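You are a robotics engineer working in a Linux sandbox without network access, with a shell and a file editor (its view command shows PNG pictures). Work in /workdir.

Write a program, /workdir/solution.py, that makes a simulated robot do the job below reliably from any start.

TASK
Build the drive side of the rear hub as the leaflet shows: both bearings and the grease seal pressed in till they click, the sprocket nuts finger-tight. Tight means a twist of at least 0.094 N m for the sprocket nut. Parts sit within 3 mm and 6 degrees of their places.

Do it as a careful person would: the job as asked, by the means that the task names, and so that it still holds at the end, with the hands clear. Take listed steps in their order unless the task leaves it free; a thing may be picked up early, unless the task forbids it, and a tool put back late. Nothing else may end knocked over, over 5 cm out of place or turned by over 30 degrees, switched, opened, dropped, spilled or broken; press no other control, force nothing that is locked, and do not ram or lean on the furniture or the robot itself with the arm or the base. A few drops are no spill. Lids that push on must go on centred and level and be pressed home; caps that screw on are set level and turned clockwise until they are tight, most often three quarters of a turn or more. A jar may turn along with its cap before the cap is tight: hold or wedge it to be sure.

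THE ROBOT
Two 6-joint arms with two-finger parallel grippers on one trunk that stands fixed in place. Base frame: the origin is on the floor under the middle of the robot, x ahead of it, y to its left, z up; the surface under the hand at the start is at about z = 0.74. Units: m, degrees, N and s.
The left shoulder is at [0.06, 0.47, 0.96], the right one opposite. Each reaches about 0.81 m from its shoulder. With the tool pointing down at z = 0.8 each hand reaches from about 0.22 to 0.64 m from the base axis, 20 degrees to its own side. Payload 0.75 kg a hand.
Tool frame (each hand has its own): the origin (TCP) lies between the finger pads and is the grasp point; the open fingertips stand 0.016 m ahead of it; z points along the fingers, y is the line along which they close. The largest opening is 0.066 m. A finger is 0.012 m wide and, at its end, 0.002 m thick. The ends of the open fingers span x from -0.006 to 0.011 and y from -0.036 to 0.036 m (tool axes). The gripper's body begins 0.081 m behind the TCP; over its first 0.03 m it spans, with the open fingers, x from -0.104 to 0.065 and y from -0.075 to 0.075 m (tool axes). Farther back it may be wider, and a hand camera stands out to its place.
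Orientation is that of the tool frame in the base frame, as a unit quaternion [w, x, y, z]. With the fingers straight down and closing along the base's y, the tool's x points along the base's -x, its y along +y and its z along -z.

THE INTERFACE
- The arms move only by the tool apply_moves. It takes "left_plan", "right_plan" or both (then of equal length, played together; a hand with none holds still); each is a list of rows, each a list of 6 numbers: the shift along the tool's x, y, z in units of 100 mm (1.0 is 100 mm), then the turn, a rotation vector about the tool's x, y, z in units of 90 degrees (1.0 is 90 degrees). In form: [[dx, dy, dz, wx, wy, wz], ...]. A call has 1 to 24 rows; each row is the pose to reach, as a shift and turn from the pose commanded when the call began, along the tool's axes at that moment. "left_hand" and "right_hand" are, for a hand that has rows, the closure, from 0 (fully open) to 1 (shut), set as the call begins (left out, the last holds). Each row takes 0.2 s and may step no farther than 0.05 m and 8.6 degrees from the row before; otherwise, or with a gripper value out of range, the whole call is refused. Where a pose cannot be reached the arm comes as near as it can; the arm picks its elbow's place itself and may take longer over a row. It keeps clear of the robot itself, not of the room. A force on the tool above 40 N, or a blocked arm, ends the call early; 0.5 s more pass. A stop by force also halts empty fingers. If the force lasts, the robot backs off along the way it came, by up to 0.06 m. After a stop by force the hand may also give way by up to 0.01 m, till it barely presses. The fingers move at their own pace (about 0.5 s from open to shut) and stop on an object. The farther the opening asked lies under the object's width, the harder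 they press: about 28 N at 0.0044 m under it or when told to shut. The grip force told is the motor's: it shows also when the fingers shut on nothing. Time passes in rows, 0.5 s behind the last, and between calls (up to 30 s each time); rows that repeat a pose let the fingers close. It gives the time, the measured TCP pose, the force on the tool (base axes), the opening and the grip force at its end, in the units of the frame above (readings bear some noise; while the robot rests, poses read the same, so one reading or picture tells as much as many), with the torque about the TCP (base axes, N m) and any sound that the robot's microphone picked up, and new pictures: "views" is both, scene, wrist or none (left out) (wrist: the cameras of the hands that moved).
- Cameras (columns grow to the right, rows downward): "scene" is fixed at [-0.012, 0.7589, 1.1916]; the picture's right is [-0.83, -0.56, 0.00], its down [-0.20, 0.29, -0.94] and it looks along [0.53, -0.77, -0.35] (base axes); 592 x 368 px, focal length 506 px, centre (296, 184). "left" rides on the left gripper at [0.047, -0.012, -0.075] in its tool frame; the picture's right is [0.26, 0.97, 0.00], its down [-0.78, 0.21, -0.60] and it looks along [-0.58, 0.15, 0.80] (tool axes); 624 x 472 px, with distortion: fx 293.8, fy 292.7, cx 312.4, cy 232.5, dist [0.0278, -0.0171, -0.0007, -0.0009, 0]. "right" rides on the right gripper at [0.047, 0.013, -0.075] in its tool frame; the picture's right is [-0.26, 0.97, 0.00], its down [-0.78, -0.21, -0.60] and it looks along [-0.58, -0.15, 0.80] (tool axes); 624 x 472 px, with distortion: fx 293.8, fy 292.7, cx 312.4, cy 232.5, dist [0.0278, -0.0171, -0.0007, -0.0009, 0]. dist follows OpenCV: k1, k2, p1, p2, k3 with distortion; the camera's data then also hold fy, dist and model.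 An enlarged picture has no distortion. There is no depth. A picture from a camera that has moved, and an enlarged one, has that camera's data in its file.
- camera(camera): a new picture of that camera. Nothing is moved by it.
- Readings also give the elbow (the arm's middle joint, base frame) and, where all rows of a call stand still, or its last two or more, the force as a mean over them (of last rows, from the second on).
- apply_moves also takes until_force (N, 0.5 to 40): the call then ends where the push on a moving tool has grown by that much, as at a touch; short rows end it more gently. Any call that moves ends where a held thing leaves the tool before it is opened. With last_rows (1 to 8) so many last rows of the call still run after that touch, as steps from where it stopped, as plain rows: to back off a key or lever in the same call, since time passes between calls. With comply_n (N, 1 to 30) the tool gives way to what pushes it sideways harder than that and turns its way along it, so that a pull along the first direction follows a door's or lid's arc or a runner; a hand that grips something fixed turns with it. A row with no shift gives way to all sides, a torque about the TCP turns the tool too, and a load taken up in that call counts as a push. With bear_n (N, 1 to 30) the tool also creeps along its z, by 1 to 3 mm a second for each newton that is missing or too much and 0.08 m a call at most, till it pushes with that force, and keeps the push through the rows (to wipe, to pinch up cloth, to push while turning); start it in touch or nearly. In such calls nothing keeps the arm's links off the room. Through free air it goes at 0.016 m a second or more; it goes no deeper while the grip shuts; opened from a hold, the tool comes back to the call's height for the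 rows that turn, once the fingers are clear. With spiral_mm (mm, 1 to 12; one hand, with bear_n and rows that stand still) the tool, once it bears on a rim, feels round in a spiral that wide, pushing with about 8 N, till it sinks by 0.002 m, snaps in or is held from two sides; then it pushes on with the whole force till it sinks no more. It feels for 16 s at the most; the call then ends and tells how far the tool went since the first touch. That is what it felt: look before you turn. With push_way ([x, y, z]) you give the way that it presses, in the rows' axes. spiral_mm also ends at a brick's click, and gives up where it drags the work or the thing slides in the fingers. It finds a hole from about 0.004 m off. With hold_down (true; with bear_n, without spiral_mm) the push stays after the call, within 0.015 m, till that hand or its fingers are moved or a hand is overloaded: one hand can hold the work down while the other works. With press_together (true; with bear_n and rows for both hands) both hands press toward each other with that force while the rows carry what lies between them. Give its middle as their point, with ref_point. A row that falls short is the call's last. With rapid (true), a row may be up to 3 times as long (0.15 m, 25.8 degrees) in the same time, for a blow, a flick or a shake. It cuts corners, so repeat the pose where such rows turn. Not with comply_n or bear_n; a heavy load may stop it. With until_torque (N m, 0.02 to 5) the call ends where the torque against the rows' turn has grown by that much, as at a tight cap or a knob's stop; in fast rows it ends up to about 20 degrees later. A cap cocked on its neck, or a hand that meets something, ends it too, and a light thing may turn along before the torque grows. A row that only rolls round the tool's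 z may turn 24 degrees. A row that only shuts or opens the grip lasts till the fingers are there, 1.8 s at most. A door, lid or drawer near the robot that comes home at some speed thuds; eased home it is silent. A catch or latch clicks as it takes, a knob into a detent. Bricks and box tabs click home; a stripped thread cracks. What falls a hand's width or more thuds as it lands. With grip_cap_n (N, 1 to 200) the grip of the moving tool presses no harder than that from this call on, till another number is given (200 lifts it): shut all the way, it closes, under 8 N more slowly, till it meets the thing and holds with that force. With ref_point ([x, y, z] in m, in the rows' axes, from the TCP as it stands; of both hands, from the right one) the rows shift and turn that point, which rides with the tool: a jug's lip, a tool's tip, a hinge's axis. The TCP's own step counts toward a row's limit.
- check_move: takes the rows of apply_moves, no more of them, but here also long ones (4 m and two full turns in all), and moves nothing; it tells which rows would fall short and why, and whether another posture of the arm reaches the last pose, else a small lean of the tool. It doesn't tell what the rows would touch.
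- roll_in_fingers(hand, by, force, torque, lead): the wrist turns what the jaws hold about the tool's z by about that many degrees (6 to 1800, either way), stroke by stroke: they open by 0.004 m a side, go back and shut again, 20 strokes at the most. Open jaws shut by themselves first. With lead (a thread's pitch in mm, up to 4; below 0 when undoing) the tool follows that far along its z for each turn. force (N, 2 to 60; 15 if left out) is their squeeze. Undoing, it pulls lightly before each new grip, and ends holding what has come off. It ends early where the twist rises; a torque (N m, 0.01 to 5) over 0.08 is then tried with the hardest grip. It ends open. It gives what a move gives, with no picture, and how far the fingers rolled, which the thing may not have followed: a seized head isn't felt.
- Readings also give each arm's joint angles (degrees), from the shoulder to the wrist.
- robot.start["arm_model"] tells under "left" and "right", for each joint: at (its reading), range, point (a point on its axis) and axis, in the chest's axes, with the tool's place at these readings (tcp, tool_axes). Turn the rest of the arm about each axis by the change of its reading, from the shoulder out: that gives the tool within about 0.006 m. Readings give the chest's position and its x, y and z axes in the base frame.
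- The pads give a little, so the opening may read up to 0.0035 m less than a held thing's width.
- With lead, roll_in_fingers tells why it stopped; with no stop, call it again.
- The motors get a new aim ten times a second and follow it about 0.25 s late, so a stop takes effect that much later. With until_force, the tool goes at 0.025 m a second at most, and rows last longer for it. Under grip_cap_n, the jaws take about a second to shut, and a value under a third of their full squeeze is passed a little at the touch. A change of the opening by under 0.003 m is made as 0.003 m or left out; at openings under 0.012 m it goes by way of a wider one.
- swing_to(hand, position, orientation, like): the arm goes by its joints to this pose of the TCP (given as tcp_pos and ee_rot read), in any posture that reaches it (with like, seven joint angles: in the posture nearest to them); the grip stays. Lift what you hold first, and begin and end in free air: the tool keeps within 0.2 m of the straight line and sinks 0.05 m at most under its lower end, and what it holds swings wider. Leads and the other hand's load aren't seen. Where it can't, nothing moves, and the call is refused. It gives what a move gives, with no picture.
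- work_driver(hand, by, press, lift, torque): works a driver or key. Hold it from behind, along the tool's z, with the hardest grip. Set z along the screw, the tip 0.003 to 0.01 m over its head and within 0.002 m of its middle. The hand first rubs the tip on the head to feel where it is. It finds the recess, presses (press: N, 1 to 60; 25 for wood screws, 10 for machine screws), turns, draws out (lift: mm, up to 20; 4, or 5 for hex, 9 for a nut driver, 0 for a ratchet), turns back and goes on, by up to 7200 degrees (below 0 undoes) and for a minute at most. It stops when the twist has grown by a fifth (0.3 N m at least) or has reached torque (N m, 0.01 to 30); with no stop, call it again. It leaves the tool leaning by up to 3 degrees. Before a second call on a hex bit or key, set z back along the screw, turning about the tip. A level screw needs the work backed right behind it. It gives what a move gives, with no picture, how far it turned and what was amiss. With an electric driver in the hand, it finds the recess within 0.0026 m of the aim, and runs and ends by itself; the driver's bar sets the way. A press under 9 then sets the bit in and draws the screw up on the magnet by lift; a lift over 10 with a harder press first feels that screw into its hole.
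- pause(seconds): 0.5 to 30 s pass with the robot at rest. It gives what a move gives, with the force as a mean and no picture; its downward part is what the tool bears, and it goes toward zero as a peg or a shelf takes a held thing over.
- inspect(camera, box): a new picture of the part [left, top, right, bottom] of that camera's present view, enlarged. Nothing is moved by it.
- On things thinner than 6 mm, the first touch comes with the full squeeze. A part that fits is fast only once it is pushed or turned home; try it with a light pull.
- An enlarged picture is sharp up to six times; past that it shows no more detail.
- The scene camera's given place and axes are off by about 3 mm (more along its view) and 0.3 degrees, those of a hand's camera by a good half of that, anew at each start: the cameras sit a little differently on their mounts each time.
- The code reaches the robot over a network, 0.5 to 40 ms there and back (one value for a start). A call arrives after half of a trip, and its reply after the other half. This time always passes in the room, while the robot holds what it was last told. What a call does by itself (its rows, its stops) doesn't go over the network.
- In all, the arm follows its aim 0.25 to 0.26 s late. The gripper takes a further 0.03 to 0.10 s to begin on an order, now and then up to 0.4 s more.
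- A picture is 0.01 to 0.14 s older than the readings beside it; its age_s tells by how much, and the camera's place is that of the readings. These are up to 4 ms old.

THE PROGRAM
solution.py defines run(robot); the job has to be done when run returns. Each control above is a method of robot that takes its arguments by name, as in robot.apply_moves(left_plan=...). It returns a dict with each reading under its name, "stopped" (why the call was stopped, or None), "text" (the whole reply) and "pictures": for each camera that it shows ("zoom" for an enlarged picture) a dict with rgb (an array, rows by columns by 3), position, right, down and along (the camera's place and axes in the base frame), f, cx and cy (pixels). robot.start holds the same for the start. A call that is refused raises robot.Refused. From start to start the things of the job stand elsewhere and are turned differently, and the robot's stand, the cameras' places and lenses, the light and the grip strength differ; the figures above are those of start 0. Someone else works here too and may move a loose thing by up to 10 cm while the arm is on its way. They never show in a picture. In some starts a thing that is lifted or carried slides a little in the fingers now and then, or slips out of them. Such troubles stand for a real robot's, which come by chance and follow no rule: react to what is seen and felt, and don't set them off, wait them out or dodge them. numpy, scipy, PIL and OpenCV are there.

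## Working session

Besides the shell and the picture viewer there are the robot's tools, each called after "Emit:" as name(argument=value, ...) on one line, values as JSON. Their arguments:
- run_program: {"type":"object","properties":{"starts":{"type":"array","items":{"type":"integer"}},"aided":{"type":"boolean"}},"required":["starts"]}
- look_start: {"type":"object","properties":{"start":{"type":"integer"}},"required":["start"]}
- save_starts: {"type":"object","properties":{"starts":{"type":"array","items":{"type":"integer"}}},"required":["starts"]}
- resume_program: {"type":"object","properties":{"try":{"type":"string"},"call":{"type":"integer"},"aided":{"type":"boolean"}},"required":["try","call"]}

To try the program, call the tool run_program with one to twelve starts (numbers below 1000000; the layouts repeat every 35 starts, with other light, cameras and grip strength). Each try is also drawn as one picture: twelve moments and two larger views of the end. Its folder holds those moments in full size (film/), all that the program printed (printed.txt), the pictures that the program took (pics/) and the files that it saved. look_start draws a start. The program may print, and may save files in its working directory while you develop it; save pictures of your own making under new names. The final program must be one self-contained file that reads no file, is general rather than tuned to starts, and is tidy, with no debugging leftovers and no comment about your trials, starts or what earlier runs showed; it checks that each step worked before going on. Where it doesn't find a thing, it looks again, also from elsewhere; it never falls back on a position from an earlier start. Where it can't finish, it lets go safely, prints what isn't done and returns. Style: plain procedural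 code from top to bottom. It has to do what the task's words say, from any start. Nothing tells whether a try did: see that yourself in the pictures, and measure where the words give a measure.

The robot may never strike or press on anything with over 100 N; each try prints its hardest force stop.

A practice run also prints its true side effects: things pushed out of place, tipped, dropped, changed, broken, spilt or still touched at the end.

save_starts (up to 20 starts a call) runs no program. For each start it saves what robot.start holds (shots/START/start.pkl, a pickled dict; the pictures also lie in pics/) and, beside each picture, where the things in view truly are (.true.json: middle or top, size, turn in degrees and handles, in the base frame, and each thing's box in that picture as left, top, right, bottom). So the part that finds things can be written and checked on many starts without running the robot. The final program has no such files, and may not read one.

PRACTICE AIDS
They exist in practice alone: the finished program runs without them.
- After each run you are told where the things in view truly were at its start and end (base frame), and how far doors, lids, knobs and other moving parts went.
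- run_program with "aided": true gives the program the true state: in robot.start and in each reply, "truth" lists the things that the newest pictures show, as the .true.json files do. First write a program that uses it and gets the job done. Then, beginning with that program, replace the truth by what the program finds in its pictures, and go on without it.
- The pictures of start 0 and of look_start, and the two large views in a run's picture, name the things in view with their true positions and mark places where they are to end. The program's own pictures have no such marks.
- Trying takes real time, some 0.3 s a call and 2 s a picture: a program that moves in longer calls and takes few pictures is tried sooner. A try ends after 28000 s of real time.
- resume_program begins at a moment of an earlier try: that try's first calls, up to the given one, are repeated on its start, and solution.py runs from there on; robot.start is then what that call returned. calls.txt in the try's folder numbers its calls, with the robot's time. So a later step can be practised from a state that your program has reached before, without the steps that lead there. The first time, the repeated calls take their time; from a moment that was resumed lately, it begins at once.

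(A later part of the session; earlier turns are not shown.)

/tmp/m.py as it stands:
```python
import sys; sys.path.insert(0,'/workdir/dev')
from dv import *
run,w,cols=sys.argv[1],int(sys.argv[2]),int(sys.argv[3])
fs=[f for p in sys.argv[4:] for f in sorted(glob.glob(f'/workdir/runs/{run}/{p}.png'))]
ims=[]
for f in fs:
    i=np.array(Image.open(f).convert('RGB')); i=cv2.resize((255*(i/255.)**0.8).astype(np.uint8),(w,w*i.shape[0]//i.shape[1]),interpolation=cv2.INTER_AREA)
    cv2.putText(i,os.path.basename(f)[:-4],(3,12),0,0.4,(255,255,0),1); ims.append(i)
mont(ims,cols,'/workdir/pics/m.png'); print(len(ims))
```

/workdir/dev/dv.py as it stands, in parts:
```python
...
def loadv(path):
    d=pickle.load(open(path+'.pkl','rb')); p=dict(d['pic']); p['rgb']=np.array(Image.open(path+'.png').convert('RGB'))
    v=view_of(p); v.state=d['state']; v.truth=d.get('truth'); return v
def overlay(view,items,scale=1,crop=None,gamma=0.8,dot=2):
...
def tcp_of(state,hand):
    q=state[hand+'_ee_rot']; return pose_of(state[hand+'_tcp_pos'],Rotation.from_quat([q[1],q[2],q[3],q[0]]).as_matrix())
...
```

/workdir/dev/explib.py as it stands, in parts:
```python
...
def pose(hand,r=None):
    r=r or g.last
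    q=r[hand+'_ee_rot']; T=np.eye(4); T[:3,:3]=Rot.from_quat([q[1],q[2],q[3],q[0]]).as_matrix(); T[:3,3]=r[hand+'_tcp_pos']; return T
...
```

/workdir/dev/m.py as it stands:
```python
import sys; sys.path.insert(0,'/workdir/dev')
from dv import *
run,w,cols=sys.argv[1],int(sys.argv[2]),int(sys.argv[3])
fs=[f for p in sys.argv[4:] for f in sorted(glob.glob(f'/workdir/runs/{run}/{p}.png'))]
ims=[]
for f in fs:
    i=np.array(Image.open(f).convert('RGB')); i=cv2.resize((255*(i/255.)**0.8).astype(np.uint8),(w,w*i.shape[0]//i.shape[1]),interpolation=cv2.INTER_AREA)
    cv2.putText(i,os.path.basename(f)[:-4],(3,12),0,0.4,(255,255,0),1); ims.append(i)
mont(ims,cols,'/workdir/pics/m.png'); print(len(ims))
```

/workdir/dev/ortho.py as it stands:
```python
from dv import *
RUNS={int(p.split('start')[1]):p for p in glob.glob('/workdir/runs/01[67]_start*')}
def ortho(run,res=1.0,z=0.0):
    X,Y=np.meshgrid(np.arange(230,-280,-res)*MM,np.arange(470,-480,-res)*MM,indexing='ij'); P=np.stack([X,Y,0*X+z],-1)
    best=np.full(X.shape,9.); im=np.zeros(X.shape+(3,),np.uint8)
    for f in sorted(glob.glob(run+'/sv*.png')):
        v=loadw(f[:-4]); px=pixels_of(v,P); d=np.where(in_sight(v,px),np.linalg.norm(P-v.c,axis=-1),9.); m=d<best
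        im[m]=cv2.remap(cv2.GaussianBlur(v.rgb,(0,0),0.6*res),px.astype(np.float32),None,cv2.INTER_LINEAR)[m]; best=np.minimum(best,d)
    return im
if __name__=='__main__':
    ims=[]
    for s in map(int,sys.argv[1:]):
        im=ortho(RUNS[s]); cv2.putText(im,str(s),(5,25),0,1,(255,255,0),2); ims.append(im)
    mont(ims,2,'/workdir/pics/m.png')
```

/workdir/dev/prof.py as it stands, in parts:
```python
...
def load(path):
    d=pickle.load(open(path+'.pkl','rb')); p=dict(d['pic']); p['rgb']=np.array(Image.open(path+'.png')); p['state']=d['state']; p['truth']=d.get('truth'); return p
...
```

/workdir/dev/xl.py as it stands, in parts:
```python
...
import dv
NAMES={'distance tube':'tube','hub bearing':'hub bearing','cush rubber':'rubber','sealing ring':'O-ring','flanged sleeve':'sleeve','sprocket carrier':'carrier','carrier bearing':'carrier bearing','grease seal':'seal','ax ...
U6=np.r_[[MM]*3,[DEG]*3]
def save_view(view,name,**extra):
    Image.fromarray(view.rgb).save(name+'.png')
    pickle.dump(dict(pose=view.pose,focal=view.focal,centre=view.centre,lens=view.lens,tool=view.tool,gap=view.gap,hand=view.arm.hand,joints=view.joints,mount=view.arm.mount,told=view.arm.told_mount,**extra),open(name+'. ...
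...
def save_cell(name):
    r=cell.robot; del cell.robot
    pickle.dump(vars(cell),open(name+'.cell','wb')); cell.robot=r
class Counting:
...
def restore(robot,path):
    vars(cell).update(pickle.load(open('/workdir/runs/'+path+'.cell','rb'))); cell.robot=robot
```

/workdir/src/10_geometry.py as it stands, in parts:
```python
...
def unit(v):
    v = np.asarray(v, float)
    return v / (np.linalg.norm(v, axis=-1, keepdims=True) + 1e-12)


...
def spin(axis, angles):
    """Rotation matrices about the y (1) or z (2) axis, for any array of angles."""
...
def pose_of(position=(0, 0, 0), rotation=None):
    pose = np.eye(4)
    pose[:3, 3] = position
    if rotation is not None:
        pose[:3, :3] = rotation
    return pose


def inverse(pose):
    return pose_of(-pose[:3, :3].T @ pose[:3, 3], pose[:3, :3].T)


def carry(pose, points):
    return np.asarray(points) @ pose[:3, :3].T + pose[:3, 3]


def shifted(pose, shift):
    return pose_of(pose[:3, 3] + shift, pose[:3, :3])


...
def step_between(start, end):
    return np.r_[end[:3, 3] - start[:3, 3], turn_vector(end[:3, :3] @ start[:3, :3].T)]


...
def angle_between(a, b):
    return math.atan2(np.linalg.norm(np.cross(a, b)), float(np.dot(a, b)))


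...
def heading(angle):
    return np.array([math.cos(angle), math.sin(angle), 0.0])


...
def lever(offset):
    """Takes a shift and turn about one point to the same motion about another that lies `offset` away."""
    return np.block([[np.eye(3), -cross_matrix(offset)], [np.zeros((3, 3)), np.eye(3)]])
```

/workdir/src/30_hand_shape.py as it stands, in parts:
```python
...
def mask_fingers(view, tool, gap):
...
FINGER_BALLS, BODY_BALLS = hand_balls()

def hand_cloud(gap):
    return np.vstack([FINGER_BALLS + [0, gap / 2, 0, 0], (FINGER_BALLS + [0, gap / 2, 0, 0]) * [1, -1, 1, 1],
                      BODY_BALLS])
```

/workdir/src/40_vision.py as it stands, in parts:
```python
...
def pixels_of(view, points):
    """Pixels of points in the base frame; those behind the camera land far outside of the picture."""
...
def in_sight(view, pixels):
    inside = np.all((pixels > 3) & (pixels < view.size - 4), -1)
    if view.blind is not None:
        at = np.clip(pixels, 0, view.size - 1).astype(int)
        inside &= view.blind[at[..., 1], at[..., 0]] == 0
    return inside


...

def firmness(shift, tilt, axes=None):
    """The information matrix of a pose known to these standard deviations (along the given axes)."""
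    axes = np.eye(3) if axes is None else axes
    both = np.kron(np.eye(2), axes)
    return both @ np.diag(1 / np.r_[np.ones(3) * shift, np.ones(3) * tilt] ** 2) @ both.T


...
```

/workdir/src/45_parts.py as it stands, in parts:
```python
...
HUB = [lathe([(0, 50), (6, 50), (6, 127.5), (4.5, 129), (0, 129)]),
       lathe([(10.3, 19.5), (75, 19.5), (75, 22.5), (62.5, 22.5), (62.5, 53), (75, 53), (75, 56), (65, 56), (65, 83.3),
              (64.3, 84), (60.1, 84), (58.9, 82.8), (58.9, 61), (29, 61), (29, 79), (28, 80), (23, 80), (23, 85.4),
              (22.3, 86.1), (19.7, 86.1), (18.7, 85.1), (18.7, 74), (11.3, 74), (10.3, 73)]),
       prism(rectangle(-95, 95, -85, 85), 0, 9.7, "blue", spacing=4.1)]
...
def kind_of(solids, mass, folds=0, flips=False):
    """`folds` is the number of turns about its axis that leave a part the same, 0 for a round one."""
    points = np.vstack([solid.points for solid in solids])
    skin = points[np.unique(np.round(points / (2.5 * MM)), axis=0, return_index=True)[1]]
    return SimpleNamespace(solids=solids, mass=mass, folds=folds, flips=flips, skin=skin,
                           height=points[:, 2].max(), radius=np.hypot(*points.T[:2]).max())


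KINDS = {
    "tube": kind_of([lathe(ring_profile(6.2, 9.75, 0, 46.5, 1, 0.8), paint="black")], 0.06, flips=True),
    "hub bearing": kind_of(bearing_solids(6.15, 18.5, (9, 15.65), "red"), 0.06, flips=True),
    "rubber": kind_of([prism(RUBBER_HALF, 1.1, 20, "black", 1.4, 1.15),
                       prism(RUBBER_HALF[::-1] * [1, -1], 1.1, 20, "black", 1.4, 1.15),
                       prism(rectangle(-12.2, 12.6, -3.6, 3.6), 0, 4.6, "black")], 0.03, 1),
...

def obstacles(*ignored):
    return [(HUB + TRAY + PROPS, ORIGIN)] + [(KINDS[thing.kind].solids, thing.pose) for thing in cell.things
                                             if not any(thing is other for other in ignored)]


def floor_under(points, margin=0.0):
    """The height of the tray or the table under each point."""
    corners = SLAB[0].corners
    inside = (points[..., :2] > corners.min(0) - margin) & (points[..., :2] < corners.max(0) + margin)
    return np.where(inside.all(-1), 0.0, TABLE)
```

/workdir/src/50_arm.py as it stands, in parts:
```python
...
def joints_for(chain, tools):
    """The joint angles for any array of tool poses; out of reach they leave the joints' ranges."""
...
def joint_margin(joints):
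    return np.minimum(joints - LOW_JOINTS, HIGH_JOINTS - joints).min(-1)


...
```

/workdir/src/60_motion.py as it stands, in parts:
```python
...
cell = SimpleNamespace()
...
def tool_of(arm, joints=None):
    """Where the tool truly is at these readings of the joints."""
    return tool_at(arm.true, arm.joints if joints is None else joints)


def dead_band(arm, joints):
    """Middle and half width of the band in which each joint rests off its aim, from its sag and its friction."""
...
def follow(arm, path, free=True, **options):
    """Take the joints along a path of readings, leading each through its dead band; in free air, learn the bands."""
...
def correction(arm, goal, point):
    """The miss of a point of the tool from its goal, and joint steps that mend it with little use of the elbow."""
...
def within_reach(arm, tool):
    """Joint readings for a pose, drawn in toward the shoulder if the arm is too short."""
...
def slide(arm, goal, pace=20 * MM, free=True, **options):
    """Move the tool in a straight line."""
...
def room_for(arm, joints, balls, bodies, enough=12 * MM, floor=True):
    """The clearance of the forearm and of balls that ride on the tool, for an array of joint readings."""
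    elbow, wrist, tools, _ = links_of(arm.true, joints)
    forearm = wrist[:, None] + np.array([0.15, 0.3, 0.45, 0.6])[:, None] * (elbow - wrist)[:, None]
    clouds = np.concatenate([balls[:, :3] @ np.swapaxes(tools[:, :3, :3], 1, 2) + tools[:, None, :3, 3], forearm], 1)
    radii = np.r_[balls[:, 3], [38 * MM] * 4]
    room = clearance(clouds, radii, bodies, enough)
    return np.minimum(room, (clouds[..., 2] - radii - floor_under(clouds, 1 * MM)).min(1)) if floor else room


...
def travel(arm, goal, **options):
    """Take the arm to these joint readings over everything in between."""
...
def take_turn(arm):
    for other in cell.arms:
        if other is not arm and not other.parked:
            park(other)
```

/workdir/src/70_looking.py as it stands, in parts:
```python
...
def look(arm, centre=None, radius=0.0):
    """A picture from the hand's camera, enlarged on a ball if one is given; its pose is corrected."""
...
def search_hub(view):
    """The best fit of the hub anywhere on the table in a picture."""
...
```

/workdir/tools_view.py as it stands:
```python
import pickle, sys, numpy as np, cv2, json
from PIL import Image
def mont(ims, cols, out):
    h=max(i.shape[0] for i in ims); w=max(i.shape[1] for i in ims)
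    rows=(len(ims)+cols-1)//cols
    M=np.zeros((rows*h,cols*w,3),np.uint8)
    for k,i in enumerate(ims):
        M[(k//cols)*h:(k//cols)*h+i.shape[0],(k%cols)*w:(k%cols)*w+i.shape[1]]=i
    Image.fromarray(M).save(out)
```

```bash
cd /workdir; python3 - <<'E'
s=open('src/30_hand_shape.py').read()
a=s.index('def hand_cloud')
s=s[:a]+'''def hand_cloud(gap):
    """The balls of the whole hand, for one opening or an array of them."""
    finger = FINGER_BALLS + np.multiply.outer(gap, [[0, 0.5, 0, 0]])
    return np.concatenate([finger, finger * [1, -1, 1, 1], BODY_BALLS + 0 * finger[..., :1, :]], -2)
'''
open('src/30_hand_shape.py','w').write(s)
s=open('src/60_motion.py').read()
s=s.replace("balls[:, :3] @ np.swapaxes(tools[:, :3, :3], 1, 2) + tools[:, None, :3, 3], forearm], 1)","balls[..., :3] @ np.swapaxes(tools[:, :3, :3], 1, 2) + tools[:, None, :3, 3], forearm], 1)")
s=s.replace("radii = np.r_[balls[:, 3], [38 * MM] * 4]","radii = np.r_[balls.reshape((-1,) + balls.shape[-2:])[0, :, 3], [38 * MM] * 4]")
open('src/60_motion.py','w').write(s)
E
cat > src/75_planning.py <<'E'


# ---------------------------------------------------------------- choosing an arm, a grip and places to regrip

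TIP = np.array([2.5, 0, 16]) * MM
TOES = TIP + np.array([[-6, 0, 0], [6, 0, 0]]) * MM
SLACK = 8 * MM
REGRIP = 5.0


def pinches(width, toes, bites=(6,), middle=(0, 0), across=90, tilts=range(-60, 61, 3), cost=0.0, frame=ORIGIN):
    """Grips as (tool pose in the part's frame, width, cost). The jaws close along the bearing `across`, their
    lowest corner is at a height in `toes`, and their tips reach `bites` past the middle; the first of each is best."""
    grips = []
    for tilt, roll, toe, bite in itertools.product(tilts, (0, 180), toes, bites):
        axes = spin(2, (across - 90) * DEG) @ spin(1, (180 - tilt) * DEG) @ spin(2, roll * DEG)
        anchor = TIP - UP * bite * MM
        place = np.r_[np.array(middle) * MM, toe * MM - ((TOES - anchor) @ axes[2]).min()]
        grips.append((frame @ pose_of(place - axes @ anchor, axes), width * MM,
                      cost + 0.5 * toes.index(toe) + 0.5 * bites.index(bite)))
    return grips


def upside_down(kind):
    return pose_of(UP * KINDS[kind].height, np.diag([-1.0, 1, -1]))


def grips_for(kind):
    level, steep = range(0, 61, 3), range(0, 91, 3)
    if kind == "tube":
        return pinches(19.5, (32, 17), (6, 3.5), tilts=steep)
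    if kind in ("hub bearing", "carrier bearing", "seal"):
        return pinches(2 * KINDS[kind].radius / MM, (2.2, 4.5), tilts=level)
    if kind == "collar":
        return pinches(24, (9.5, 3), (6, 3.5), tilts=steep)
    if kind == "O-ring":
        return pinches(53, (-1,), (4,), tilts=level)
    if kind == "sleeve":
        return (pinches(16.6, (4.2,), (6, 3), tilts=steep)
                + pinches(23, (-3.5,), (3,), tilts=steep, cost=1, frame=upside_down(kind)))
    if kind == "nut":
        return (pinches(13, (2.6,), (5, 2.5), tilts=steep)
                + pinches(16.3, (-4.5,), (4, 2.5), tilts=steep, cost=1, frame=upside_down(kind)))
    if kind == "carrier":
        return sum((pinches(53.8, (24,), (7,), across=across, tilts=level) for across in range(0, 90, 10)), [])
    if kind == "sprocket":
        return sum((pinches(44.5, (1.5,), (3.5,), 50 * heading(k * 360 / 34 * DEG)[:2], k * 360 / 34)
                    for k in range(17)), [])
    return sum((pinches(width, (11, 3), middle=(x, side * y), across=side * across, cost=cost)
                for side in (-1, 1) for width, x, y, across, cost in ((26.6, 0, 9, 5, 0), (25, -1.5, 17, 14, 1))), [])


def prepare_grips():
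    for name, kind in KINDS.items():
        kind.grips, kind.widths, kind.costs = map(np.array, zip(*grips_for(name)))
        count = kind.folds or 24
        turns = [pose_of(rotation=spin(2, k * 2 * math.pi / count)) for k in range(count)]
        kind.turns = np.array(turns + [upside_down(name) @ each for each in turns if kind.flips])


def posture_cost(arm, tools, widths):
    """How awkward each tool pose is for an arm; infinite if out of reach or down on the table."""
    cost = np.full(tools.shape[:-2], np.inf)
    fair = tools[..., 2, 2] < -0.4
    tools, widths = tools[fair], np.broadcast_to(widths, fair.shape)[fair]
    joints = joints_for(arm.true, tools)
    toes = np.vstack([TOES, TOES]) + np.multiply.outer(widths / 2 + SLACK / 2 + 2 * MM, np.outer([1, 1, -1, -1], [0, 1, 0]))
    toes = toes @ np.swapaxes(tools[:, :3, :3], 1, 2) + tools[:, None, :3, 3]
    body = (tools[:, 2, :3] @ BODY_BALLS[:, :3].T + tools[:, 2, 3:] - BODY_BALLS[:, 3]).min(1)
    margin = joint_margin(joints)
    good = (margin > 4 * DEG) & (body > TABLE + 2 * MM) & ((toes[..., 2] - floor_under(toes, 1 * MM)).min(1) > 0.8 * MM)
    sight = tools[:, 2, :3] @ unit(TIP - arm.mount[:3, 3])
    awkward = (1.5 * (1 - tools[:, 2, 2] ** 2) + 1.5 * (1 - sight ** 2) + 4 * tools[:, 2, 1] ** 2
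               + np.maximum(0, 1 - margin / (14 * DEG)) + 2 * np.maximum(0, 1 - (joints[:, 2] - 16 * DEG) / (22 * DEG)) ** 2)
    cost[fair] = np.where(good, awkward, np.inf)
    return cost


def site_of(thing, pose, drop=0.0):
    """A pose in which a part can rest, with the cost of each arm, turn of the part and grip there. It may be let
    go up to `drop` above it."""
    kind = KINDS[thing.kind]
    tools = pose @ kind.turns[:, None] @ kind.grips
    cost = np.stack([posture_cost(arm, tools, kind.widths) for arm in cell.arms])
    return SimpleNamespace(pose=pose, drop=drop, cost=cost, checked=np.isinf(cost), rise=np.zeros(cost.shape, np.float32))


def way_up(tool):
    """The way in which open jaws leave a part: as near to upward as their faces allow."""
    return unit(UP - tool[..., :3, 1] * tool[..., 2:3, 1])


def check_site(thing, site, side, turns, grips):
    """Find out how low the open hand can go there, and raise the costs by how tight it is."""
    kind, arm = KINDS[thing.kind], cell.arms[side]
    tools, balls = site.pose @ kind.turns[turns] @ kind.grips[grips], hand_cloud(kind.widths[grips] + SLACK)
    roomy = balls + np.multiply.outer(np.minimum(0.12 * (TIP[2] - balls[..., 2]), 10 * MM), [0, 0, 0, 1])
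    others = obstacles(thing)

    def room(which, rise, cloud, bodies, floor=True):
        moved = tools[which].copy()
        moved[:, :3, 3] += way_up(moved) * np.reshape(rise, (-1, 1))
        joints = joints_for(arm.true, moved)
        return np.where(joint_margin(joints) > 2 * DEG, room_for(arm, joints, cloud[which], bodies, 3 * MM, floor), -1)

    rise = np.full(len(tools), np.inf)
    left = np.flatnonzero(room(slice(None), 0, balls, [(kind.solids, site.pose)]) > 0.8 * MM)
    for height in np.arange(0, site.drop + 0.1 * MM, 2 * MM):
        if len(left):
            clear = room(left, height, balls, others) > 1.2 * MM
            rise[left[clear]], left = height, left[~clear]
    extra, fair = rise * 100, np.flatnonzero(np.isfinite(rise))
    for height in (9 * MM, 20 * MM, 35 * MM, 55 * MM):
        if len(fair):
            clear = room(fair, rise[fair] + height, balls, others) > 1.2 * MM
            extra[fair[~clear]], fair = np.inf, fair[clear]
    if len(fair):
        extra[fair] += 0.3 * np.maximum(0, 3 - room(fair, rise[fair], roomy, others, floor=False) / MM)
    site.cost[side, turns, grips] += extra
    site.rise[side, turns, grips], site.checked[side, turns, grips] = rise, True


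def cheapest_way(thing, start, goals, relays):
    """The moves (arm's side, grip, site from, site to) that bring a part to one of its goals, and their cost."""
    kind, sites = KINDS[thing.kind], [start] + relays + goals
    least = np.array([site.cost.min(1) for site in sites]) + kind.costs / 2
    while True:
        to_go = [np.where(np.arange(len(sites)) > len(relays), 0.0, np.inf)]
        for _ in range(4 if relays else 1):
            onward = (least + to_go[-1][:, None, None]).min(0)
            to_go.append(np.minimum(to_go[-1], (least + onward).min((1, 2)) + REGRIP))
        if np.isinf(to_go[-1][0]):
            return [], np.inf
        moves, here, sure = [], 0, True
        for rest in to_go[-2::-1]:
            if here <= len(relays):
                totals = least[here] + least + rest[:, None, None]
                there, side, grip = np.unravel_index(totals.argmin(), totals.shape)
                moves.append((side, grip, sites[here], sites[there]))
                for end, other in ((here, there), (there, here)):
                    site = sites[end]
                    if not site.checked[side, site.cost[side, :, grip].argmin(), grip]:
                        hope = np.where(site.checked[side], np.inf, site.cost[side] + least[other, side] + kind.costs / 2)
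                        best = np.argsort(hope, axis=None)[:min(40, np.isfinite(hope).sum())]
                        check_site(thing, site, side, *np.unravel_index(best, hope.shape))
                        least[end], sure = site.cost.min(1) + kind.costs / 2, False
                here = there
        if sure:
            return moves, to_go[-1][0]
E
cat > dev/tp.py <<'E'
from xl import *
from ortho import RUNS
import dv
def things_from_truth(T,H):
    out=[]
    for t in T:
        k=NAMES[t['name']]; c=np.array(t['centre'])-H; tl=t['tilt']*DEG
        R=spin(1,tl*np.sign(c[0]) if t['tilt']<60 else tl)@spin(2,t['yaw']*DEG if KINDS[k].folds else 0)
        if k=='sprocket': R=np.eye(3)
        p=pose_of(c,R)@pose_of((0,0,-KINDS[k].height/2))
        if t['tilt']==0 and k not in('sprocket','O-ring'): p[2,3]=float(floor_under(p[:3,3]))
        out.append(SimpleNamespace(kind=k,pose=p,tilt=t['tilt'],placed=False))
    out.append(SimpleNamespace(kind='driver',pose=pose_of((-.14,.3,0)),tilt=0,placed=False))
    return out
STEPS=[('tube',27.5,40),('hub bearing',74,13),('rubber',61,14),('rubber',61,14),('rubber',61,14),('rubber',61,14),('O-ring',80,6),('sleeve',86,4),('carrier',68.8,2),('carrier bearing',88.5,20),('seal',100.5,8),('collar',100.5,8),('sprocket',90.4,17),('nut',106,0),('nut',106,0),('nut',106,0)]
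def goals_for(kind,z):
    taken=[t.pose[:2,3] for t in cell.things if t.placed and t.kind==kind]
    if kind=='rubber': G=[pose_of(44*MM*heading(k*90*DEG)+UP*z*MM,spin(2,k*90*DEG)) for k in range(4)]
    elif kind=='nut': G=[pose_of(50*MM*heading(k*90*DEG)+UP*z*MM,spin(2,a*DEG)) for k in range(4) for a in (0,15,30,45)]
    elif kind=='sprocket': G=[pose_of(UP*z*MM,spin(2,a*DEG)) for a in (0,90)]
    else: G=[pose_of(UP*z*MM)]
    return [g for g in G if all(np.linalg.norm(g[:2,3]-p)>.01 for p in taken)]
if __name__=='__main__':
  prepare_grips(); print({k:(len(v.grips),len(v.turns)) for k,v in KINDS.items()})
  for s in map(int,sys.argv[1:]):
    vars(cell).update(pickle.load(open(RUNS[s]+'/cal.cell','rb'))); T,H=pickle.load(open(RUNS[s]+'/truth.pkl','rb')); cell.things=things_from_truth(T,H); print('==',s,H[:2])
    for kind,z,drop in STEPS:
        th=[t for t in cell.things if t.kind==kind and not t.placed][0]; t0=time.time()
        G=[site_of(th,g,drop*MM) for g in goals_for(kind,z)]; st=site_of(th,th.pose)
        mv,c=cheapest_way(th,st,G,[])
        if mv:
            side,g,a,b=mv[0]; K=KINDS[kind]; ta=a.cost[side,:,g].argmin(); tb=b.cost[side,:,g].argmin(); A=a.pose@K.turns[ta]@K.grips[g]; B=b.pose@K.turns[tb]@K.grips[g]
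            print(f'{kind:16s} t{th.tilt:<3} {HANDS[side]:5s} cost {c-5:.1f} tilt {angle_between(A[:3,2],-UP)/DEG:.0f}/{angle_between(B[:3,2],-UP)/DEG:.0f} cam {B[2,0]:+.1f} rise {b.rise[side,tb,g]/MM:.0f} elbow {joints_for(cell.arms[side].true,A)[2]/DEG:.0f}/{joints_for(cell.arms[side].true,B)[2]/DEG:.0f} {time.time()-t0:.1f}s')
            th.pose=b.pose
        else: print(f'{kind:16s} t{th.tilt:<3} NONE',np.round(th.pose[:3,3]/MM),[np.isfinite(x).sum() for x in st.cost],[sum(np.isfinite(g.cost[k]).sum() for g in G) for k in (0,1)],f'{time.time()-t0:.1f}s'); th.pose=G[0].pose
        th.placed=True
E
cd dev; python3 tp.py 0 1
```

```text
{'tube': (248, 48), 'hub bearing': (84, 48), 'rubber': (656, 1), 'O-ring': (42, 48), 'sleeve': (186, 24), 'carrier': (378, 4), 'carrier bearing': (84, 48), 'seal': (84, 48), 'collar': (248, 48), 'sprocket': (1394, 2), 'nut': (248, 6), 'driver': (656, 24)}
== 0 [0.53 0.  ]
tube             t0   left  cost 4.2 tilt 30/30 cam +0.5 rise 24 elbow 69/38 1.5s
hub bearing      t0   left  cost 2.5 tilt 33/33 cam +0.5 rise 12 elbow 57/42 0.2s
rubber           t0   left  cost 2.7 tilt 30/30 cam +0.5 rise 14 elbow 67/38 0.3s
rubber           t0   left  cost 4.7 tilt 24/24 cam +0.4 rise 14 elbow 105/29 0.1s
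rubber           t0   left  cost 5.7 tilt 42/42 cam +0.7 rise 14 elbow 90/31 0.1s
rubber           t0   left  cost 5.6 tilt 39/39 cam +0.6 rise 14 elbow 47/28 0.0s
O-ring           t0   left  cost 1.6 tilt 33/33 cam +0.5 rise 4 elbow 74/43 0.1s
sleeve           t0   left  cost 1.0 tilt 30/30 cam +0.5 rise 0 elbow 102/36 0.1s
carrier          t0   right cost 0.8 tilt 27/27 cam +0.5 rise 0 elbow 60/35 0.1s
carrier bearing  t22  right cost 3.4 tilt 19/39 cam +0.6 rise 20 elbow 40/49 0.4s
seal             t0   right cost 1.6 tilt 30/30 cam +0.5 rise 8 elbow 65/37 0.1s
collar           t0   right cost 1.2 tilt 30/30 cam +0.5 rise 0 elbow 56/36 0.2s
sprocket         t0   NONE [-107. -270.   10.] [0, 2042] [843, 211] 2.2s
nut              t0   left  cost 0.5 tilt 21/21 cam +0.4 rise 0 elbow 74/33 0.1s
nut              t0   right cost 0.4 tilt 18/18 cam +0.3 rise 0 elbow 64/36 0.1s
nut              t0   left  cost 0.8 tilt 24/24 cam +0.4 rise 0 elbow 48/39 0.1s
== 1 [0.48 0.1 ]
tube             t0   left  cost 3.2 tilt 12/12 cam +0.2 rise 26 elbow 98/42 7.8s
hub bearing      t24  left  cost 2.3 tilt 14/36 cam +0.6 rise 12 elbow 52/48 0.5s
rubber           t0   left  cost 2.7 tilt 27/27 cam +0.5 rise 14 elbow 55/79 1.5s
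rubber           t0   left  cost 3.0 tilt 21/21 cam +0.4 rise 14 elbow 53/52 1.0s
rubber           t0   left  cost 3.1 tilt 9/9 cam +0.2 rise 14 elbow 86/39 0.5s
rubber           t0   left  cost 3.7 tilt 15/15 cam +0.3 rise 14 elbow 111/40 0.2s
O-ring           t0   left  cost 0.9 tilt 12/12 cam +0.2 rise 4 elbow 82/41 0.3sTraceback (most recent call last):
  File "/workdir/dev/tp.py", line 30, in <module>
    mv,c=cheapest_way(th,st,G,[])
         ~~~~~~~~~~~~^^^^^^^^^^^^
  File "/workdir/src/75_planning.py", line 145, in cheapest_way
    check_site(thing, site, side, *np.unravel_index(best, hope.shape))
    ~~~~~~~~~~^^^^^^^^^^^^^^^^^^^^^^^^^^^^^^^^^^^^^^^^^^^^^^^^^^^^^^^^
  File "/workdir/src/75_planning.py", line 107, in check_site
    left = np.flatnonzero(room(slice(None), 0, balls, [(kind.solids, site.pose)]) > 0.8 * MM)
                          ~~~~^^^^^^^^^^^^^^^^^^^^^^^^^^^^^^^^^^^^^^^^^^^^^^^^^^^
  File "/workdir/src/75_planning.py", line 104, in room
    return np.where(joint_margin(joints) > 2 * DEG, room_for(arm, joints, cloud[which], bodies, 3 * MM, floor), -1)
                                                    ~~~~~~~~^^^^^^^^^^^^^^^^^^^^^^^^^^^^^^^^^^^^^^^^^^^^^^^^^^
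  File "/workdir/src/60_motion.py", line 140, in room_for
    radii = np.r_[balls.reshape((-1,) + balls.shape[-2:])[0, :, 3], [38 * MM] * 4]
                  ~~~~~~~~~~~~~~~~~~~~~~~~~~~~~~~~~~~~~~~^^^^^^^^^
IndexError: index 0 is out of bounds for axis 0 with size 0
```

```bash
cd /workdir; python3 - <<'E'
s=open('src/75_planning.py').read()
s=s.replace('''                    if not site.checked[side, site.cost[side, :, grip].argmin(), grip]:
                        hope = np.where(site.checked[side], np.inf, site.cost[side] + least[other, side] + kind.costs / 2)
                        best = np.argsort(hope, axis=None)[:min(40, np.isfinite(hope).sum())]
''','''                    hope = np.where(site.checked[side], np.inf, site.cost[side] + least[other, side] + kind.costs / 2)
                    if np.isfinite(hope[site.cost[side, :, grip].argmin(), grip]):
                        best = np.argsort(hope, axis=None)[:min(40, np.isfinite(hope).sum())]
''')
open('src/75_planning.py','w').write(s)
s=open('src/45_parts.py').read()
s=s.replace('''    return SimpleNamespace(solids=solids, mass=mass, folds=folds, flips=flips, skin=skin,
                           height=points[:, 2].max(), radius=np.hypot(*points.T[:2]).max())
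''','''    height, radius = points[:, 2].max(), np.hypot(*points.T[:2]).max()
    return SimpleNamespace(solids=solids, mass=mass, folds=folds, flips=flips, skin=skin, height=height, radius=radius,
                           reach=math.hypot(radius, height / 2))
''')
s=s.replace('''def obstacles(''','''def middle_of(kind, pose):
    return carry(pose, UP * KINDS[kind].height / 2)


def obstacles(''')
open('src/45_parts.py','w').write(s)
s=open('src/40_vision.py').read()
s=s.replace('''def firmness(shift, tilt, axes=None):
    """The information matrix of a pose known to these standard deviations (along the given axes)."""
    axes = np.eye(3) if axes is None else axes
    both = np.kron(np.eye(2), axes)
''','''def firmness(shift, tilt, axes=ORIGIN[:3, :3], pivot=(0, 0, 0)):
    """The information matrix of a pose known to these standard deviations, along the given axes and about a
    pivot that lies so far from its origin."""
    both = lever(pivot).T @ np.kron(np.eye(2), axes)
''')
open('src/40_vision.py','w').write(s)
E
cat > src/80_handling.py <<'E'


# ---------------------------------------------------------------- picking up and setting down

def open_to(arm, gap):
    return {arm.hand + "_hand": float(np.clip(1 - gap / WIDEST, 0, 1))}


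def hover_over(arm, tool, balls, heights):
    """Joint readings for the lowest clear pose above a pose of the tool."""
    joints = np.array([within_reach(arm, shifted(tool, way_up(tool) * height)) for height in heights])
    room = room_for(arm, joints, balls, obstacles(arm.held), 8 * MM)
    return joints[room.argmax()]


def see_resting(arm, thing):
    """Measure from close by where a part lies. Tells whether it is still there."""
    kind, middle = KINDS[thing.kind], middle_of(thing.kind, thing.pose)
    view = look(arm, middle, kind.reach + 9 * MM)
    firm = firmness(np.array([3, 3, 1]) * MM, np.array([1, 1, 5]) * DEG, pivot=middle - thing.pose[:3, 3])
    found = fit([view], kind.solids, thing.pose, firm, obstacles(thing), search=view.focal[0] * 0.04,
                reaches=(10, 6, 4, 3))
    if found.share > 0.6:
        thing.pose = found.pose
    return found.share > 0.6


def see_held(arm):
    """Measure how the part lies in the hand. Tells whether it is still there."""
    kind = KINDS[arm.held.kind]
    view = look(arm, middle_of(arm.held.kind, tool_of(arm) @ arm.grasp), kind.reach + 4 * MM)
    pose = view.tool @ arm.grasp
    firm = firmness(np.array([2, 0.4, 2]) * MM, np.array([1, 3, 1]) * DEG, view.tool[:3, :3],
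                    carry(view.tool, TIP - UP * 4 * MM) - pose[:3, 3])
    found = fit([view], kind.solids, pose, firm, search=view.focal[0] * 0.03, reaches=(10, 6, 4, 3))
    if found.share > 0.55:
        arm.grasp = inverse(view.tool) @ found.pose
    return found.share > 0.55


def pick_up(arm, thing, number):
    """Take a part, whose pose is already turned to suit the grip of that number, and lift it."""
    kind = KINDS[thing.kind]
    grasp, width = kind.grips[number], kind.widths[number]
    take_turn(arm)
    goal = hover_over(arm, thing.pose @ grasp, hand_cloud(WIDEST), np.array([35, 50, 70, 90, 120]) * MM)
    travel(arm, goal, **open_to(arm, WIDEST))
    if not see_resting(arm, thing):
        return False
    tool = thing.pose @ grasp
    grip(arm, width + SLACK)
    near = shifted(tool, way_up(tool) * 12 * MM)
    slide(arm, near)
    settle(arm, near, aside=1 * MM, along=3 * MM)
    slide(arm, tool, pace=5 * MM)
    settle(arm, tool, aside=0.7 * MM, along=0.6 * MM, tries=4)
    grip(arm, 0)
    if not width - 5 * MM < arm.gap < width + 3 * MM:
        grip(arm, width + SLACK)
        slide(arm, shifted(tool, way_up(tool) * 40 * MM))
        return False
    arm.held, arm.grasp, arm.width = thing, inverse(tool_of(arm)) @ thing.pose, width
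    arm.grasp[1, 3] += inverse(grasp)[1, 3] - arm.grasp[1, 3]
    slide(arm, shifted(tool_of(arm), UP * 30 * MM), pace=8 * MM)
    return see_held(arm)


def register(arm, solids, pose, point, radius, screens):
    """Shift the arm's frame so that a body which stands fast is seen where it is known to be."""
    view = look(arm, point, radius)
    held = [(KINDS[arm.held.kind].solids, view.tool @ arm.grasp)] if arm.held else []
    found = fit([view], solids, pose, firmness(1.5 * MM, 0.3 * DEG, pivot=point - pose[:3, 3]), screens + held,
                search=view.focal[0] * 0.02, reaches=(7, 4, 3))
    if found.share > 0.5:
        mend = pose @ inverse(found.pose)
        arm.true.shoulder, arm.true.axes = carry(mend, arm.true.shoulder), mend[:3, :3] @ arm.true.axes
    return found.share > 0.5
E
cat >> dev/xl.py <<'E'
# ---- tracing of the src functions
LOG=SimpleNamespace(n=0,fits=True,t0=time.time(),draw=True)
def r1(v,u=MM): return np.round(np.asarray(v)/u,1).tolist()
def trace():
    look0,fit0,settle0,grip0=dv.look,dv.fit,dv.settle,dv.grip
    def fit(views,solids,pose,firm,*a,**k):
        f=fit0(views,solids,pose,firm,*a,**k); nm=[n for n,K in KINDS.items() if K.solids is solids]; nm=nm[0] if nm else 'hub'
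        if LOG.fits and sys._getframe(1).f_code.co_name in LOG.callers:
            LOG.n+=1; d=step_between(pose,f.pose); v=views[0]
            print(f'  f{LOG.n:03d} {sys._getframe(1).f_code.co_name} {nm} share {f.share:.2f} n{f.count} d {r1(d[:3])} {r1(d[3:],DEG)}')
            if LOG.draw:
                Image.fromarray(overlay(v,[(solids,f.pose,a[0] if a else ())],dot=1)).save(f'f{LOG.n:03d}.png'); save_view(v,f'v{LOG.n:03d}',kind=nm,guess=pose,found=f.pose)
        return f
    def settle(arm,goal,point=(0,0,.012),*a,**k):
        n=cell.robot.n; m0=correction(arm,goal,point)[0]; ok=settle0(arm,goal,point,*a,**k); m=correction(arm,goal,point)[0]
        if LOG.settles: print(f'  settle {r1(m0[:3])} -> {r1(m[:3])} {r1(m[3:],DEG)} in {cell.robot.n-n}',ok)
        return ok
    def grip(arm,gap,*a,**k):
        r=grip0(arm,gap,*a,**k)
        if LOG.grips: print(f'  grip {gap/MM:.1f} -> {arm.gap/MM:.1f}')
        return r
    dv.fit,dv.settle,dv.grip=fit,settle,grip; globals().update(fit=fit,settle=settle,grip=grip)
LOG.callers={'see_resting','see_held','register','run','see_placed'}; LOG.settles=LOG.grips=True
def truth_now(name,H):
    return [(r1(np.array(t['centre'])-H),t['tilt'],t['yaw']) for t in cell.robot.last['truth'] if NAMES[t['name']]==name]
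def checkpoint(name):
    cell.calls=cell.robot.n; save_cell(name); print('CHECKPOINT',name,cell.robot.n)
E
cat > solution.py <<'E'
import sys; sys.path.insert(0,'/workdir/dev')
from tp import *
import xl
def run(robot):
    restore(Counting(robot,83),'017_start1/cal'); trace(); prepare_grips(); settle,grip=dv.settle,dv.grip
    T,H=pickle.load(open('/workdir/runs/017_start1/truth.pkl','rb')); cell.things=things_from_truth(T,H)
    th=[t for t in cell.things if t.kind=='tube'][0]; K=KINDS['tube']
    mv,c=cheapest_way(th,site_of(th,th.pose),[site_of(th,pose_of(UP*.0275),.04)],[])
    side,g,a,b=mv[0]; arm=cell.arms[side]; ta=a.cost[side,:,g].argmin(); tb=b.cost[side,:,g].argmin()
    th.pose=th.pose@K.turns[ta]
    print(pick_up(arm,th,g), truth_now('tube',H), r1(middle_of('tube',tool_of(arm)@arm.grasp)))
    print('grasp err',r1(step_between(inverse(K.grips[g]),arm.grasp)/U6,1))
    goal=b.pose@K.turns[tb]; low=min(carry(goal,[[0,0,0],[0,0,K.height]])[:,2]); pt=carry(arm.grasp@inverse(goal),UP*low)
    at=lambda z: shifted(goal,UP*(z*MM-low))@inverse(arm.grasp)
    travel(arm,within_reach(arm,at(139))); settle(arm,at(137),pt,aside=1*MM,along=2*MM)
    see_held(arm); register(arm,HUB,ORIGIN,UP*.09,.07,[]); checkpoint('hover')
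    pt=carry(arm.grasp@inverse(goal),UP*low)
    settle(arm,at(132),pt,aside=.3*MM)
    register(arm,HUB,ORIGIN,UP*.09,.07,[]); print(truth_now('tube',H), r1(middle_of('tube',tool_of(arm)@arm.grasp)))
    for z in (124,110,90,70,55):
        slide(arm,at(z),pace=4*MM,free=False); print(z,r1(correction(arm,at(z),pt)[0]/U6,1),r1(arm.wrench[:3],1))
    see_held(arm)
    grip(arm,arm.width+6*MM); arm.held=None; th.pose=b.pose
    slide(arm,shifted(tool_of(arm),UP*.05)); save_view(look(arm,UP*.08,.04),'end'); print(truth_now('tube',H))
E
```

```text
(no output)
```

Emit:
resume_program(try="017_start1", call=83, aided=true)

```text
start 1: the program ran to its end; ended at 155 s after 31 calls; force stops 0; side effects: none; picture: runs/019_start1/film.png
truly, at the start (base frame, m): distance tube middle [0.356, 0.171, 0.772], turned 154.0 degrees; sealing ring middle [0.55, 0.4, 0.765], turned -90.0 degrees; cush rubber middle [0.445, 0.25, 0.759], turned -90.0 degrees; cush rubber middle [0.489, 0.302, 0.759], turned -91.0 degrees; cush rubber middle [0.445, 0.374, 0.759], turned -90.0 degrees; cush rubber middle [0.445, 0.436, 0.759], turned -90.0 degrees; flanged sleeve middle [0.273, 0.319, 0.75], turned 25.0 degrees; sprocket carrier middle [0.525, -0.085, 0.769], turned -90.0 degrees; axle collar middle [0.377, 0.344, 0.759], turned -89.0 degrees; rear sprocket middle [0.373, -0.17, 0.762], turned -90.0 degrees; hub bearing middle [0.606, 0.307, 0.753], turned 154.0 degrees; carrier bearing middle [0.604, -0.254, 0.754], turned -46.0 degrees; grease seal middle [0.459, -0.22, 0.753], turned -76.0 degrees; sprocket nut middle [0.342, 0.466, 0.754], turned -159.0 degrees; sprocket nut middle [0.353, 0.005, 0.754], turned 11.0 degrees; sprocket nut middle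 [0.516, 0.235, 0.754], turned 123.0 degrees
truly, at the end (base frame, m): distance tube middle [0.48, 0.1, 0.798], turned -160.0 degrees; sealing ring middle [0.55, 0.4, 0.765], turned -90.0 degrees; cush rubber middle [0.445, 0.25, 0.759], turned -90.0 degrees; cush rubber middle [0.489, 0.302, 0.759], turned -91.0 degrees; cush rubber middle [0.445, 0.374, 0.759], turned -90.0 degrees; cush rubber middle [0.445, 0.436, 0.759], turned -90.0 degrees; flanged sleeve middle [0.273, 0.319, 0.75], turned 25.0 degrees; sprocket carrier middle [0.525, -0.085, 0.769], turned -90.0 degrees; axle collar middle [0.377, 0.344, 0.759], turned -89.0 degrees; rear sprocket middle [0.373, -0.17, 0.762], turned -90.0 degrees; hub bearing middle [0.606, 0.307, 0.753], turned 154.0 degrees; carrier bearing middle [0.604, -0.254, 0.754], turned -46.0 degrees; grease seal middle [0.459, -0.22, 0.753], turned -76.0 degrees; sprocket nut middle [0.353, 0.005, 0.754], turned 11.0 degrees; sprocket nut middle [0.516, 0.235, 0.754], turned 123.0 degrees; sprocket nut middle [0.32, 0.187, 0.754], turned -15.0 degrees
  f001 see_resting tube share 0.98 n301 d [-0.0, 0.2, 2.3] [0.2, 0.0, 0.0]
  grip 27.5 -> 28.0
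  settle [0.2, -1.1, 0.5] -> [-0.2, 0.5, -0.5] [0.2, 0.2, -0.2] in 1 True
  settle [0.2, -0.6, 0.5] -> [0.2, -0.6, 0.5] [-0.1, -0.0, -0.0] in 0 True
  grip 0.0 -> 18.5
  f002 see_held tube share 0.95 n198 d [-0.1, -0.7, 0.1] [-0.1, 0.1, 0.0]
True [([-124.0, 72.0, 54.0], 0, 154.0)] [-123.5, 70.9, 55.9]
grasp err [0.1, 0.7, -0.8, -0.1, -0.1, -0.1]
  settle [-1.9, -1.4, -12.0] -> [-0.2, -0.1, -0.2] [-0.2, 0.3, -0.2] in 1 True
  f003 see_held tube share 0.91 n198 d [0.0, 0.1, 0.0] [0.0, 0.0, 0.0]
  f004 register hub share 0.92 n972 d [0.0, 0.0, 0.4] [0.1, 0.1, -0.1]
CHECKPOINT hover 97
  settle [-0.1, -0.5, -4.7] -> [-0.7, 1.3, 0.3] [0.2, 0.1, 0.3] in 7 False
  f005 register hub share 0.92 n980 d [-0.1, -0.3, -0.1] [0.0, 0.0, -0.0]
[([-0.0, -0.0, 153.0], 0, -161.0)] [0.8, -0.8, 155.0]
124 [0.0, 0.2, -1.5, 0.3, 0.2, -0.1] [14.8, -17.4, -0.2]
110 [-0.2, 0.3, -0.8, 0.3, 0.1, -0.1] [0.5, -2.4, 3.1]
90 [-0.2, 0.7, -0.7, 0.4, 0.1, 0.0] [2.3, -2.1, 2.6]
70 [-0.4, 0.7, -0.8, 0.4, 0.1, -0.3] [2.5, -1.9, 2.8]
55 [-0.1, 0.6, -0.2, 0.1, -0.2, -0.3] [1.7, -1.2, 2.5]
  f006 see_held tube share 0.66 n197 d [0.2, -1.5, 0.1] [-1.8, -0.3, 0.0]
  grip 25.5 -> 25.5
[([-0.0, -0.0, 49.0], 0, -160.0)]
```

```bash
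cd /workdir; python3 dev/m.py 019_start1 624 3 'f00[1-6]'
```

```text
6
```

View /workdir/pics/m.png

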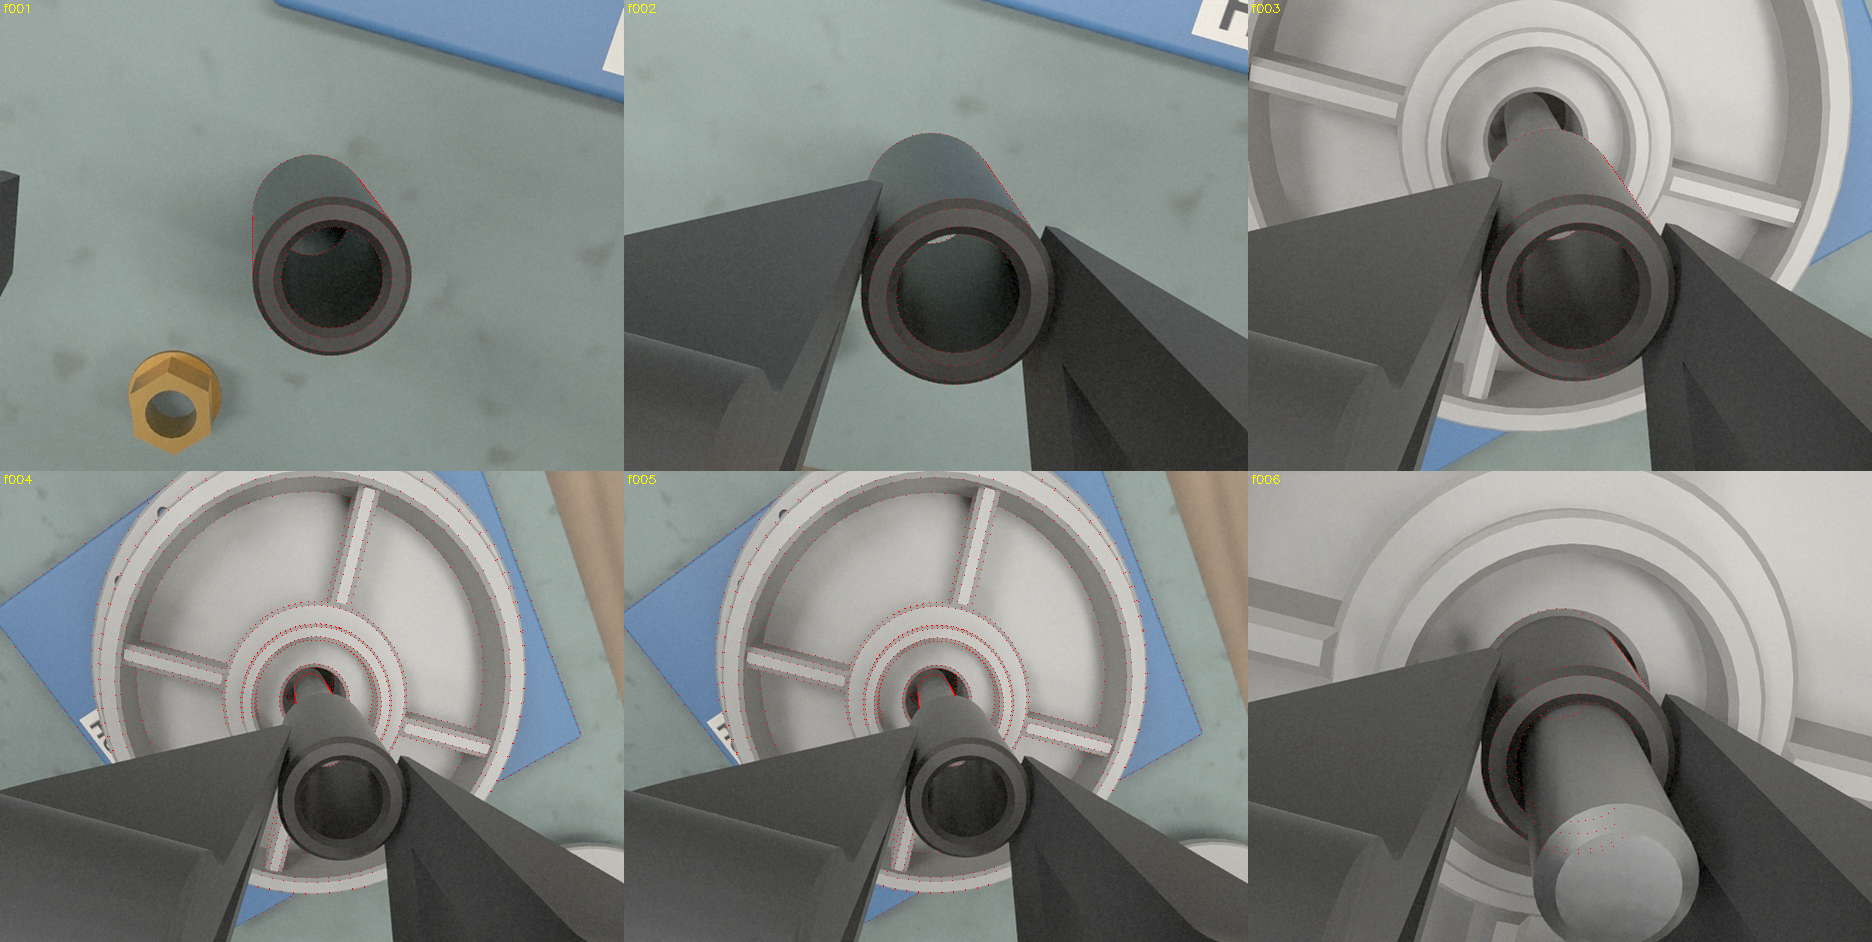

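```bash
cd /workdir; cat > dev/zoff.py <<'E'
from dv import *
import itertools
for run,hand in (('008_start16','left'),('008_start14','right'),('008_start14','left')):
    vs=[]
    for f in sorted(glob.glob(f'/workdir/runs/{run}/{hand}*.png')):
        v=loadv(f[:-4]); mask_fingers(v,tcp_of(v.state,hand),0.066)
        c={'008_start16':(.48,0),'008_start14':(.53,.05)}[run]
        v.pose=shifted(v.pose,-np.r_[c,.749]); r=search_hub(v)
        if r.share>.7 and r.count>400: v.pose=inverse(r.pose)@v.pose; vs.append(v)
    X,Y=np.meshgrid(np.arange(-180,110,.7)*MM,np.arange(-200,200,.7)*MM,indexing='ij')
    zs=np.arange(-3,4.1,.5); sc=np.zeros(len(zs))
    for k,z in enumerate(zs):
        P=np.stack([X,Y,0*X+z*MM],-1); ims=[]
        for v in vs:
            px=pixels_of(v,P).astype(np.float32); g=cv2.remap(v.tone.mean(2),px,None,cv2.INTER_LINEAR); rgb=cv2.remap(cv2.blur(v.tone,(3,3)),px,None,cv2.INTER_LINEAR)
            med=np.median(rgb[in_sight(v,px)&((abs(X)>.1)|(abs(Y)>.09))],0)
            m=in_sight(v,px)&((abs(X)>.105)|(abs(Y)>.095))&(np.abs(rgb-med).max(2)<.06); m=cv2.erode(m.astype(np.uint8),np.ones((11,11)))>0
            ims.append((cv2.GaussianBlur(g,(0,0),1)-cv2.GaussianBlur(g,(0,0),3))*m)
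        S=sum(ims); sc[k]=((S**2).sum()-sum((i**2).sum() for i in ims))
    k=sc.argmax(); print(run,hand,len(vs),np.round(sc/sc.max(),2),zs[k]+.25*(sc[k+1]-sc[k-1])/(2*sc[k]-sc[k-1]-sc[k+1]))
E
cd dev; time python3 zoff.py
cd ..; cat > solution.py <<'E'
import sys; sys.path.insert(0,'/workdir/dev')
from tp import *
def run(robot):
    restore(Counting(robot,97),'019_start1/hover'); prepare_grips()
    arm=cell.arms[0]; base=shifted(tool_of(arm),UP*.012); rng=np.random.default_rng(0); pt=np.array([0,0,.04]); log=[]
    for k in range(6):
        goal=shifted(base,rng.normal(size=3)*[.001,.001,.004]); out=[]
        for a in range(6):
            miss,step=correction(arm,goal,pt); q0=arm.joints; aim0=joints_for(arm.told,arm.aim); b0=arm.bias.copy()
            follow(arm,[arm.joints+step]); log.append((q0,aim0,step,b0,arm.joints,joints_for(arm.told,arm.aim),dead_band(arm,arm.joints)))
            out.append(r1(correction(arm,goal,pt)[0][:3]))
        print(out)
    pickle.dump(log,open('log.pkl','wb'))
E
```

```text
008_start16 left 22 [0.73 0.8  0.86 0.91 0.95 0.98 1.   1.   0.99 0.96 0.92 0.87 0.81 0.74 0.68] 0.2288224992415676
008_start14 right 22 [0.66 0.72 0.78 0.83 0.88 0.92 0.95 0.97 0.99 1.   0.98 0.94 0.88 0.81 0.75] 1.456906688975571
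008_start14 left 22 [0.66 0.73 0.8  0.87 0.93 0.97 1.   1.   0.98 0.95 0.9  0.85 0.79 0.72 0.65] 0.21668273945543529
real	1m22.329s
user	1m22.155s
sys	0m2.022s
```

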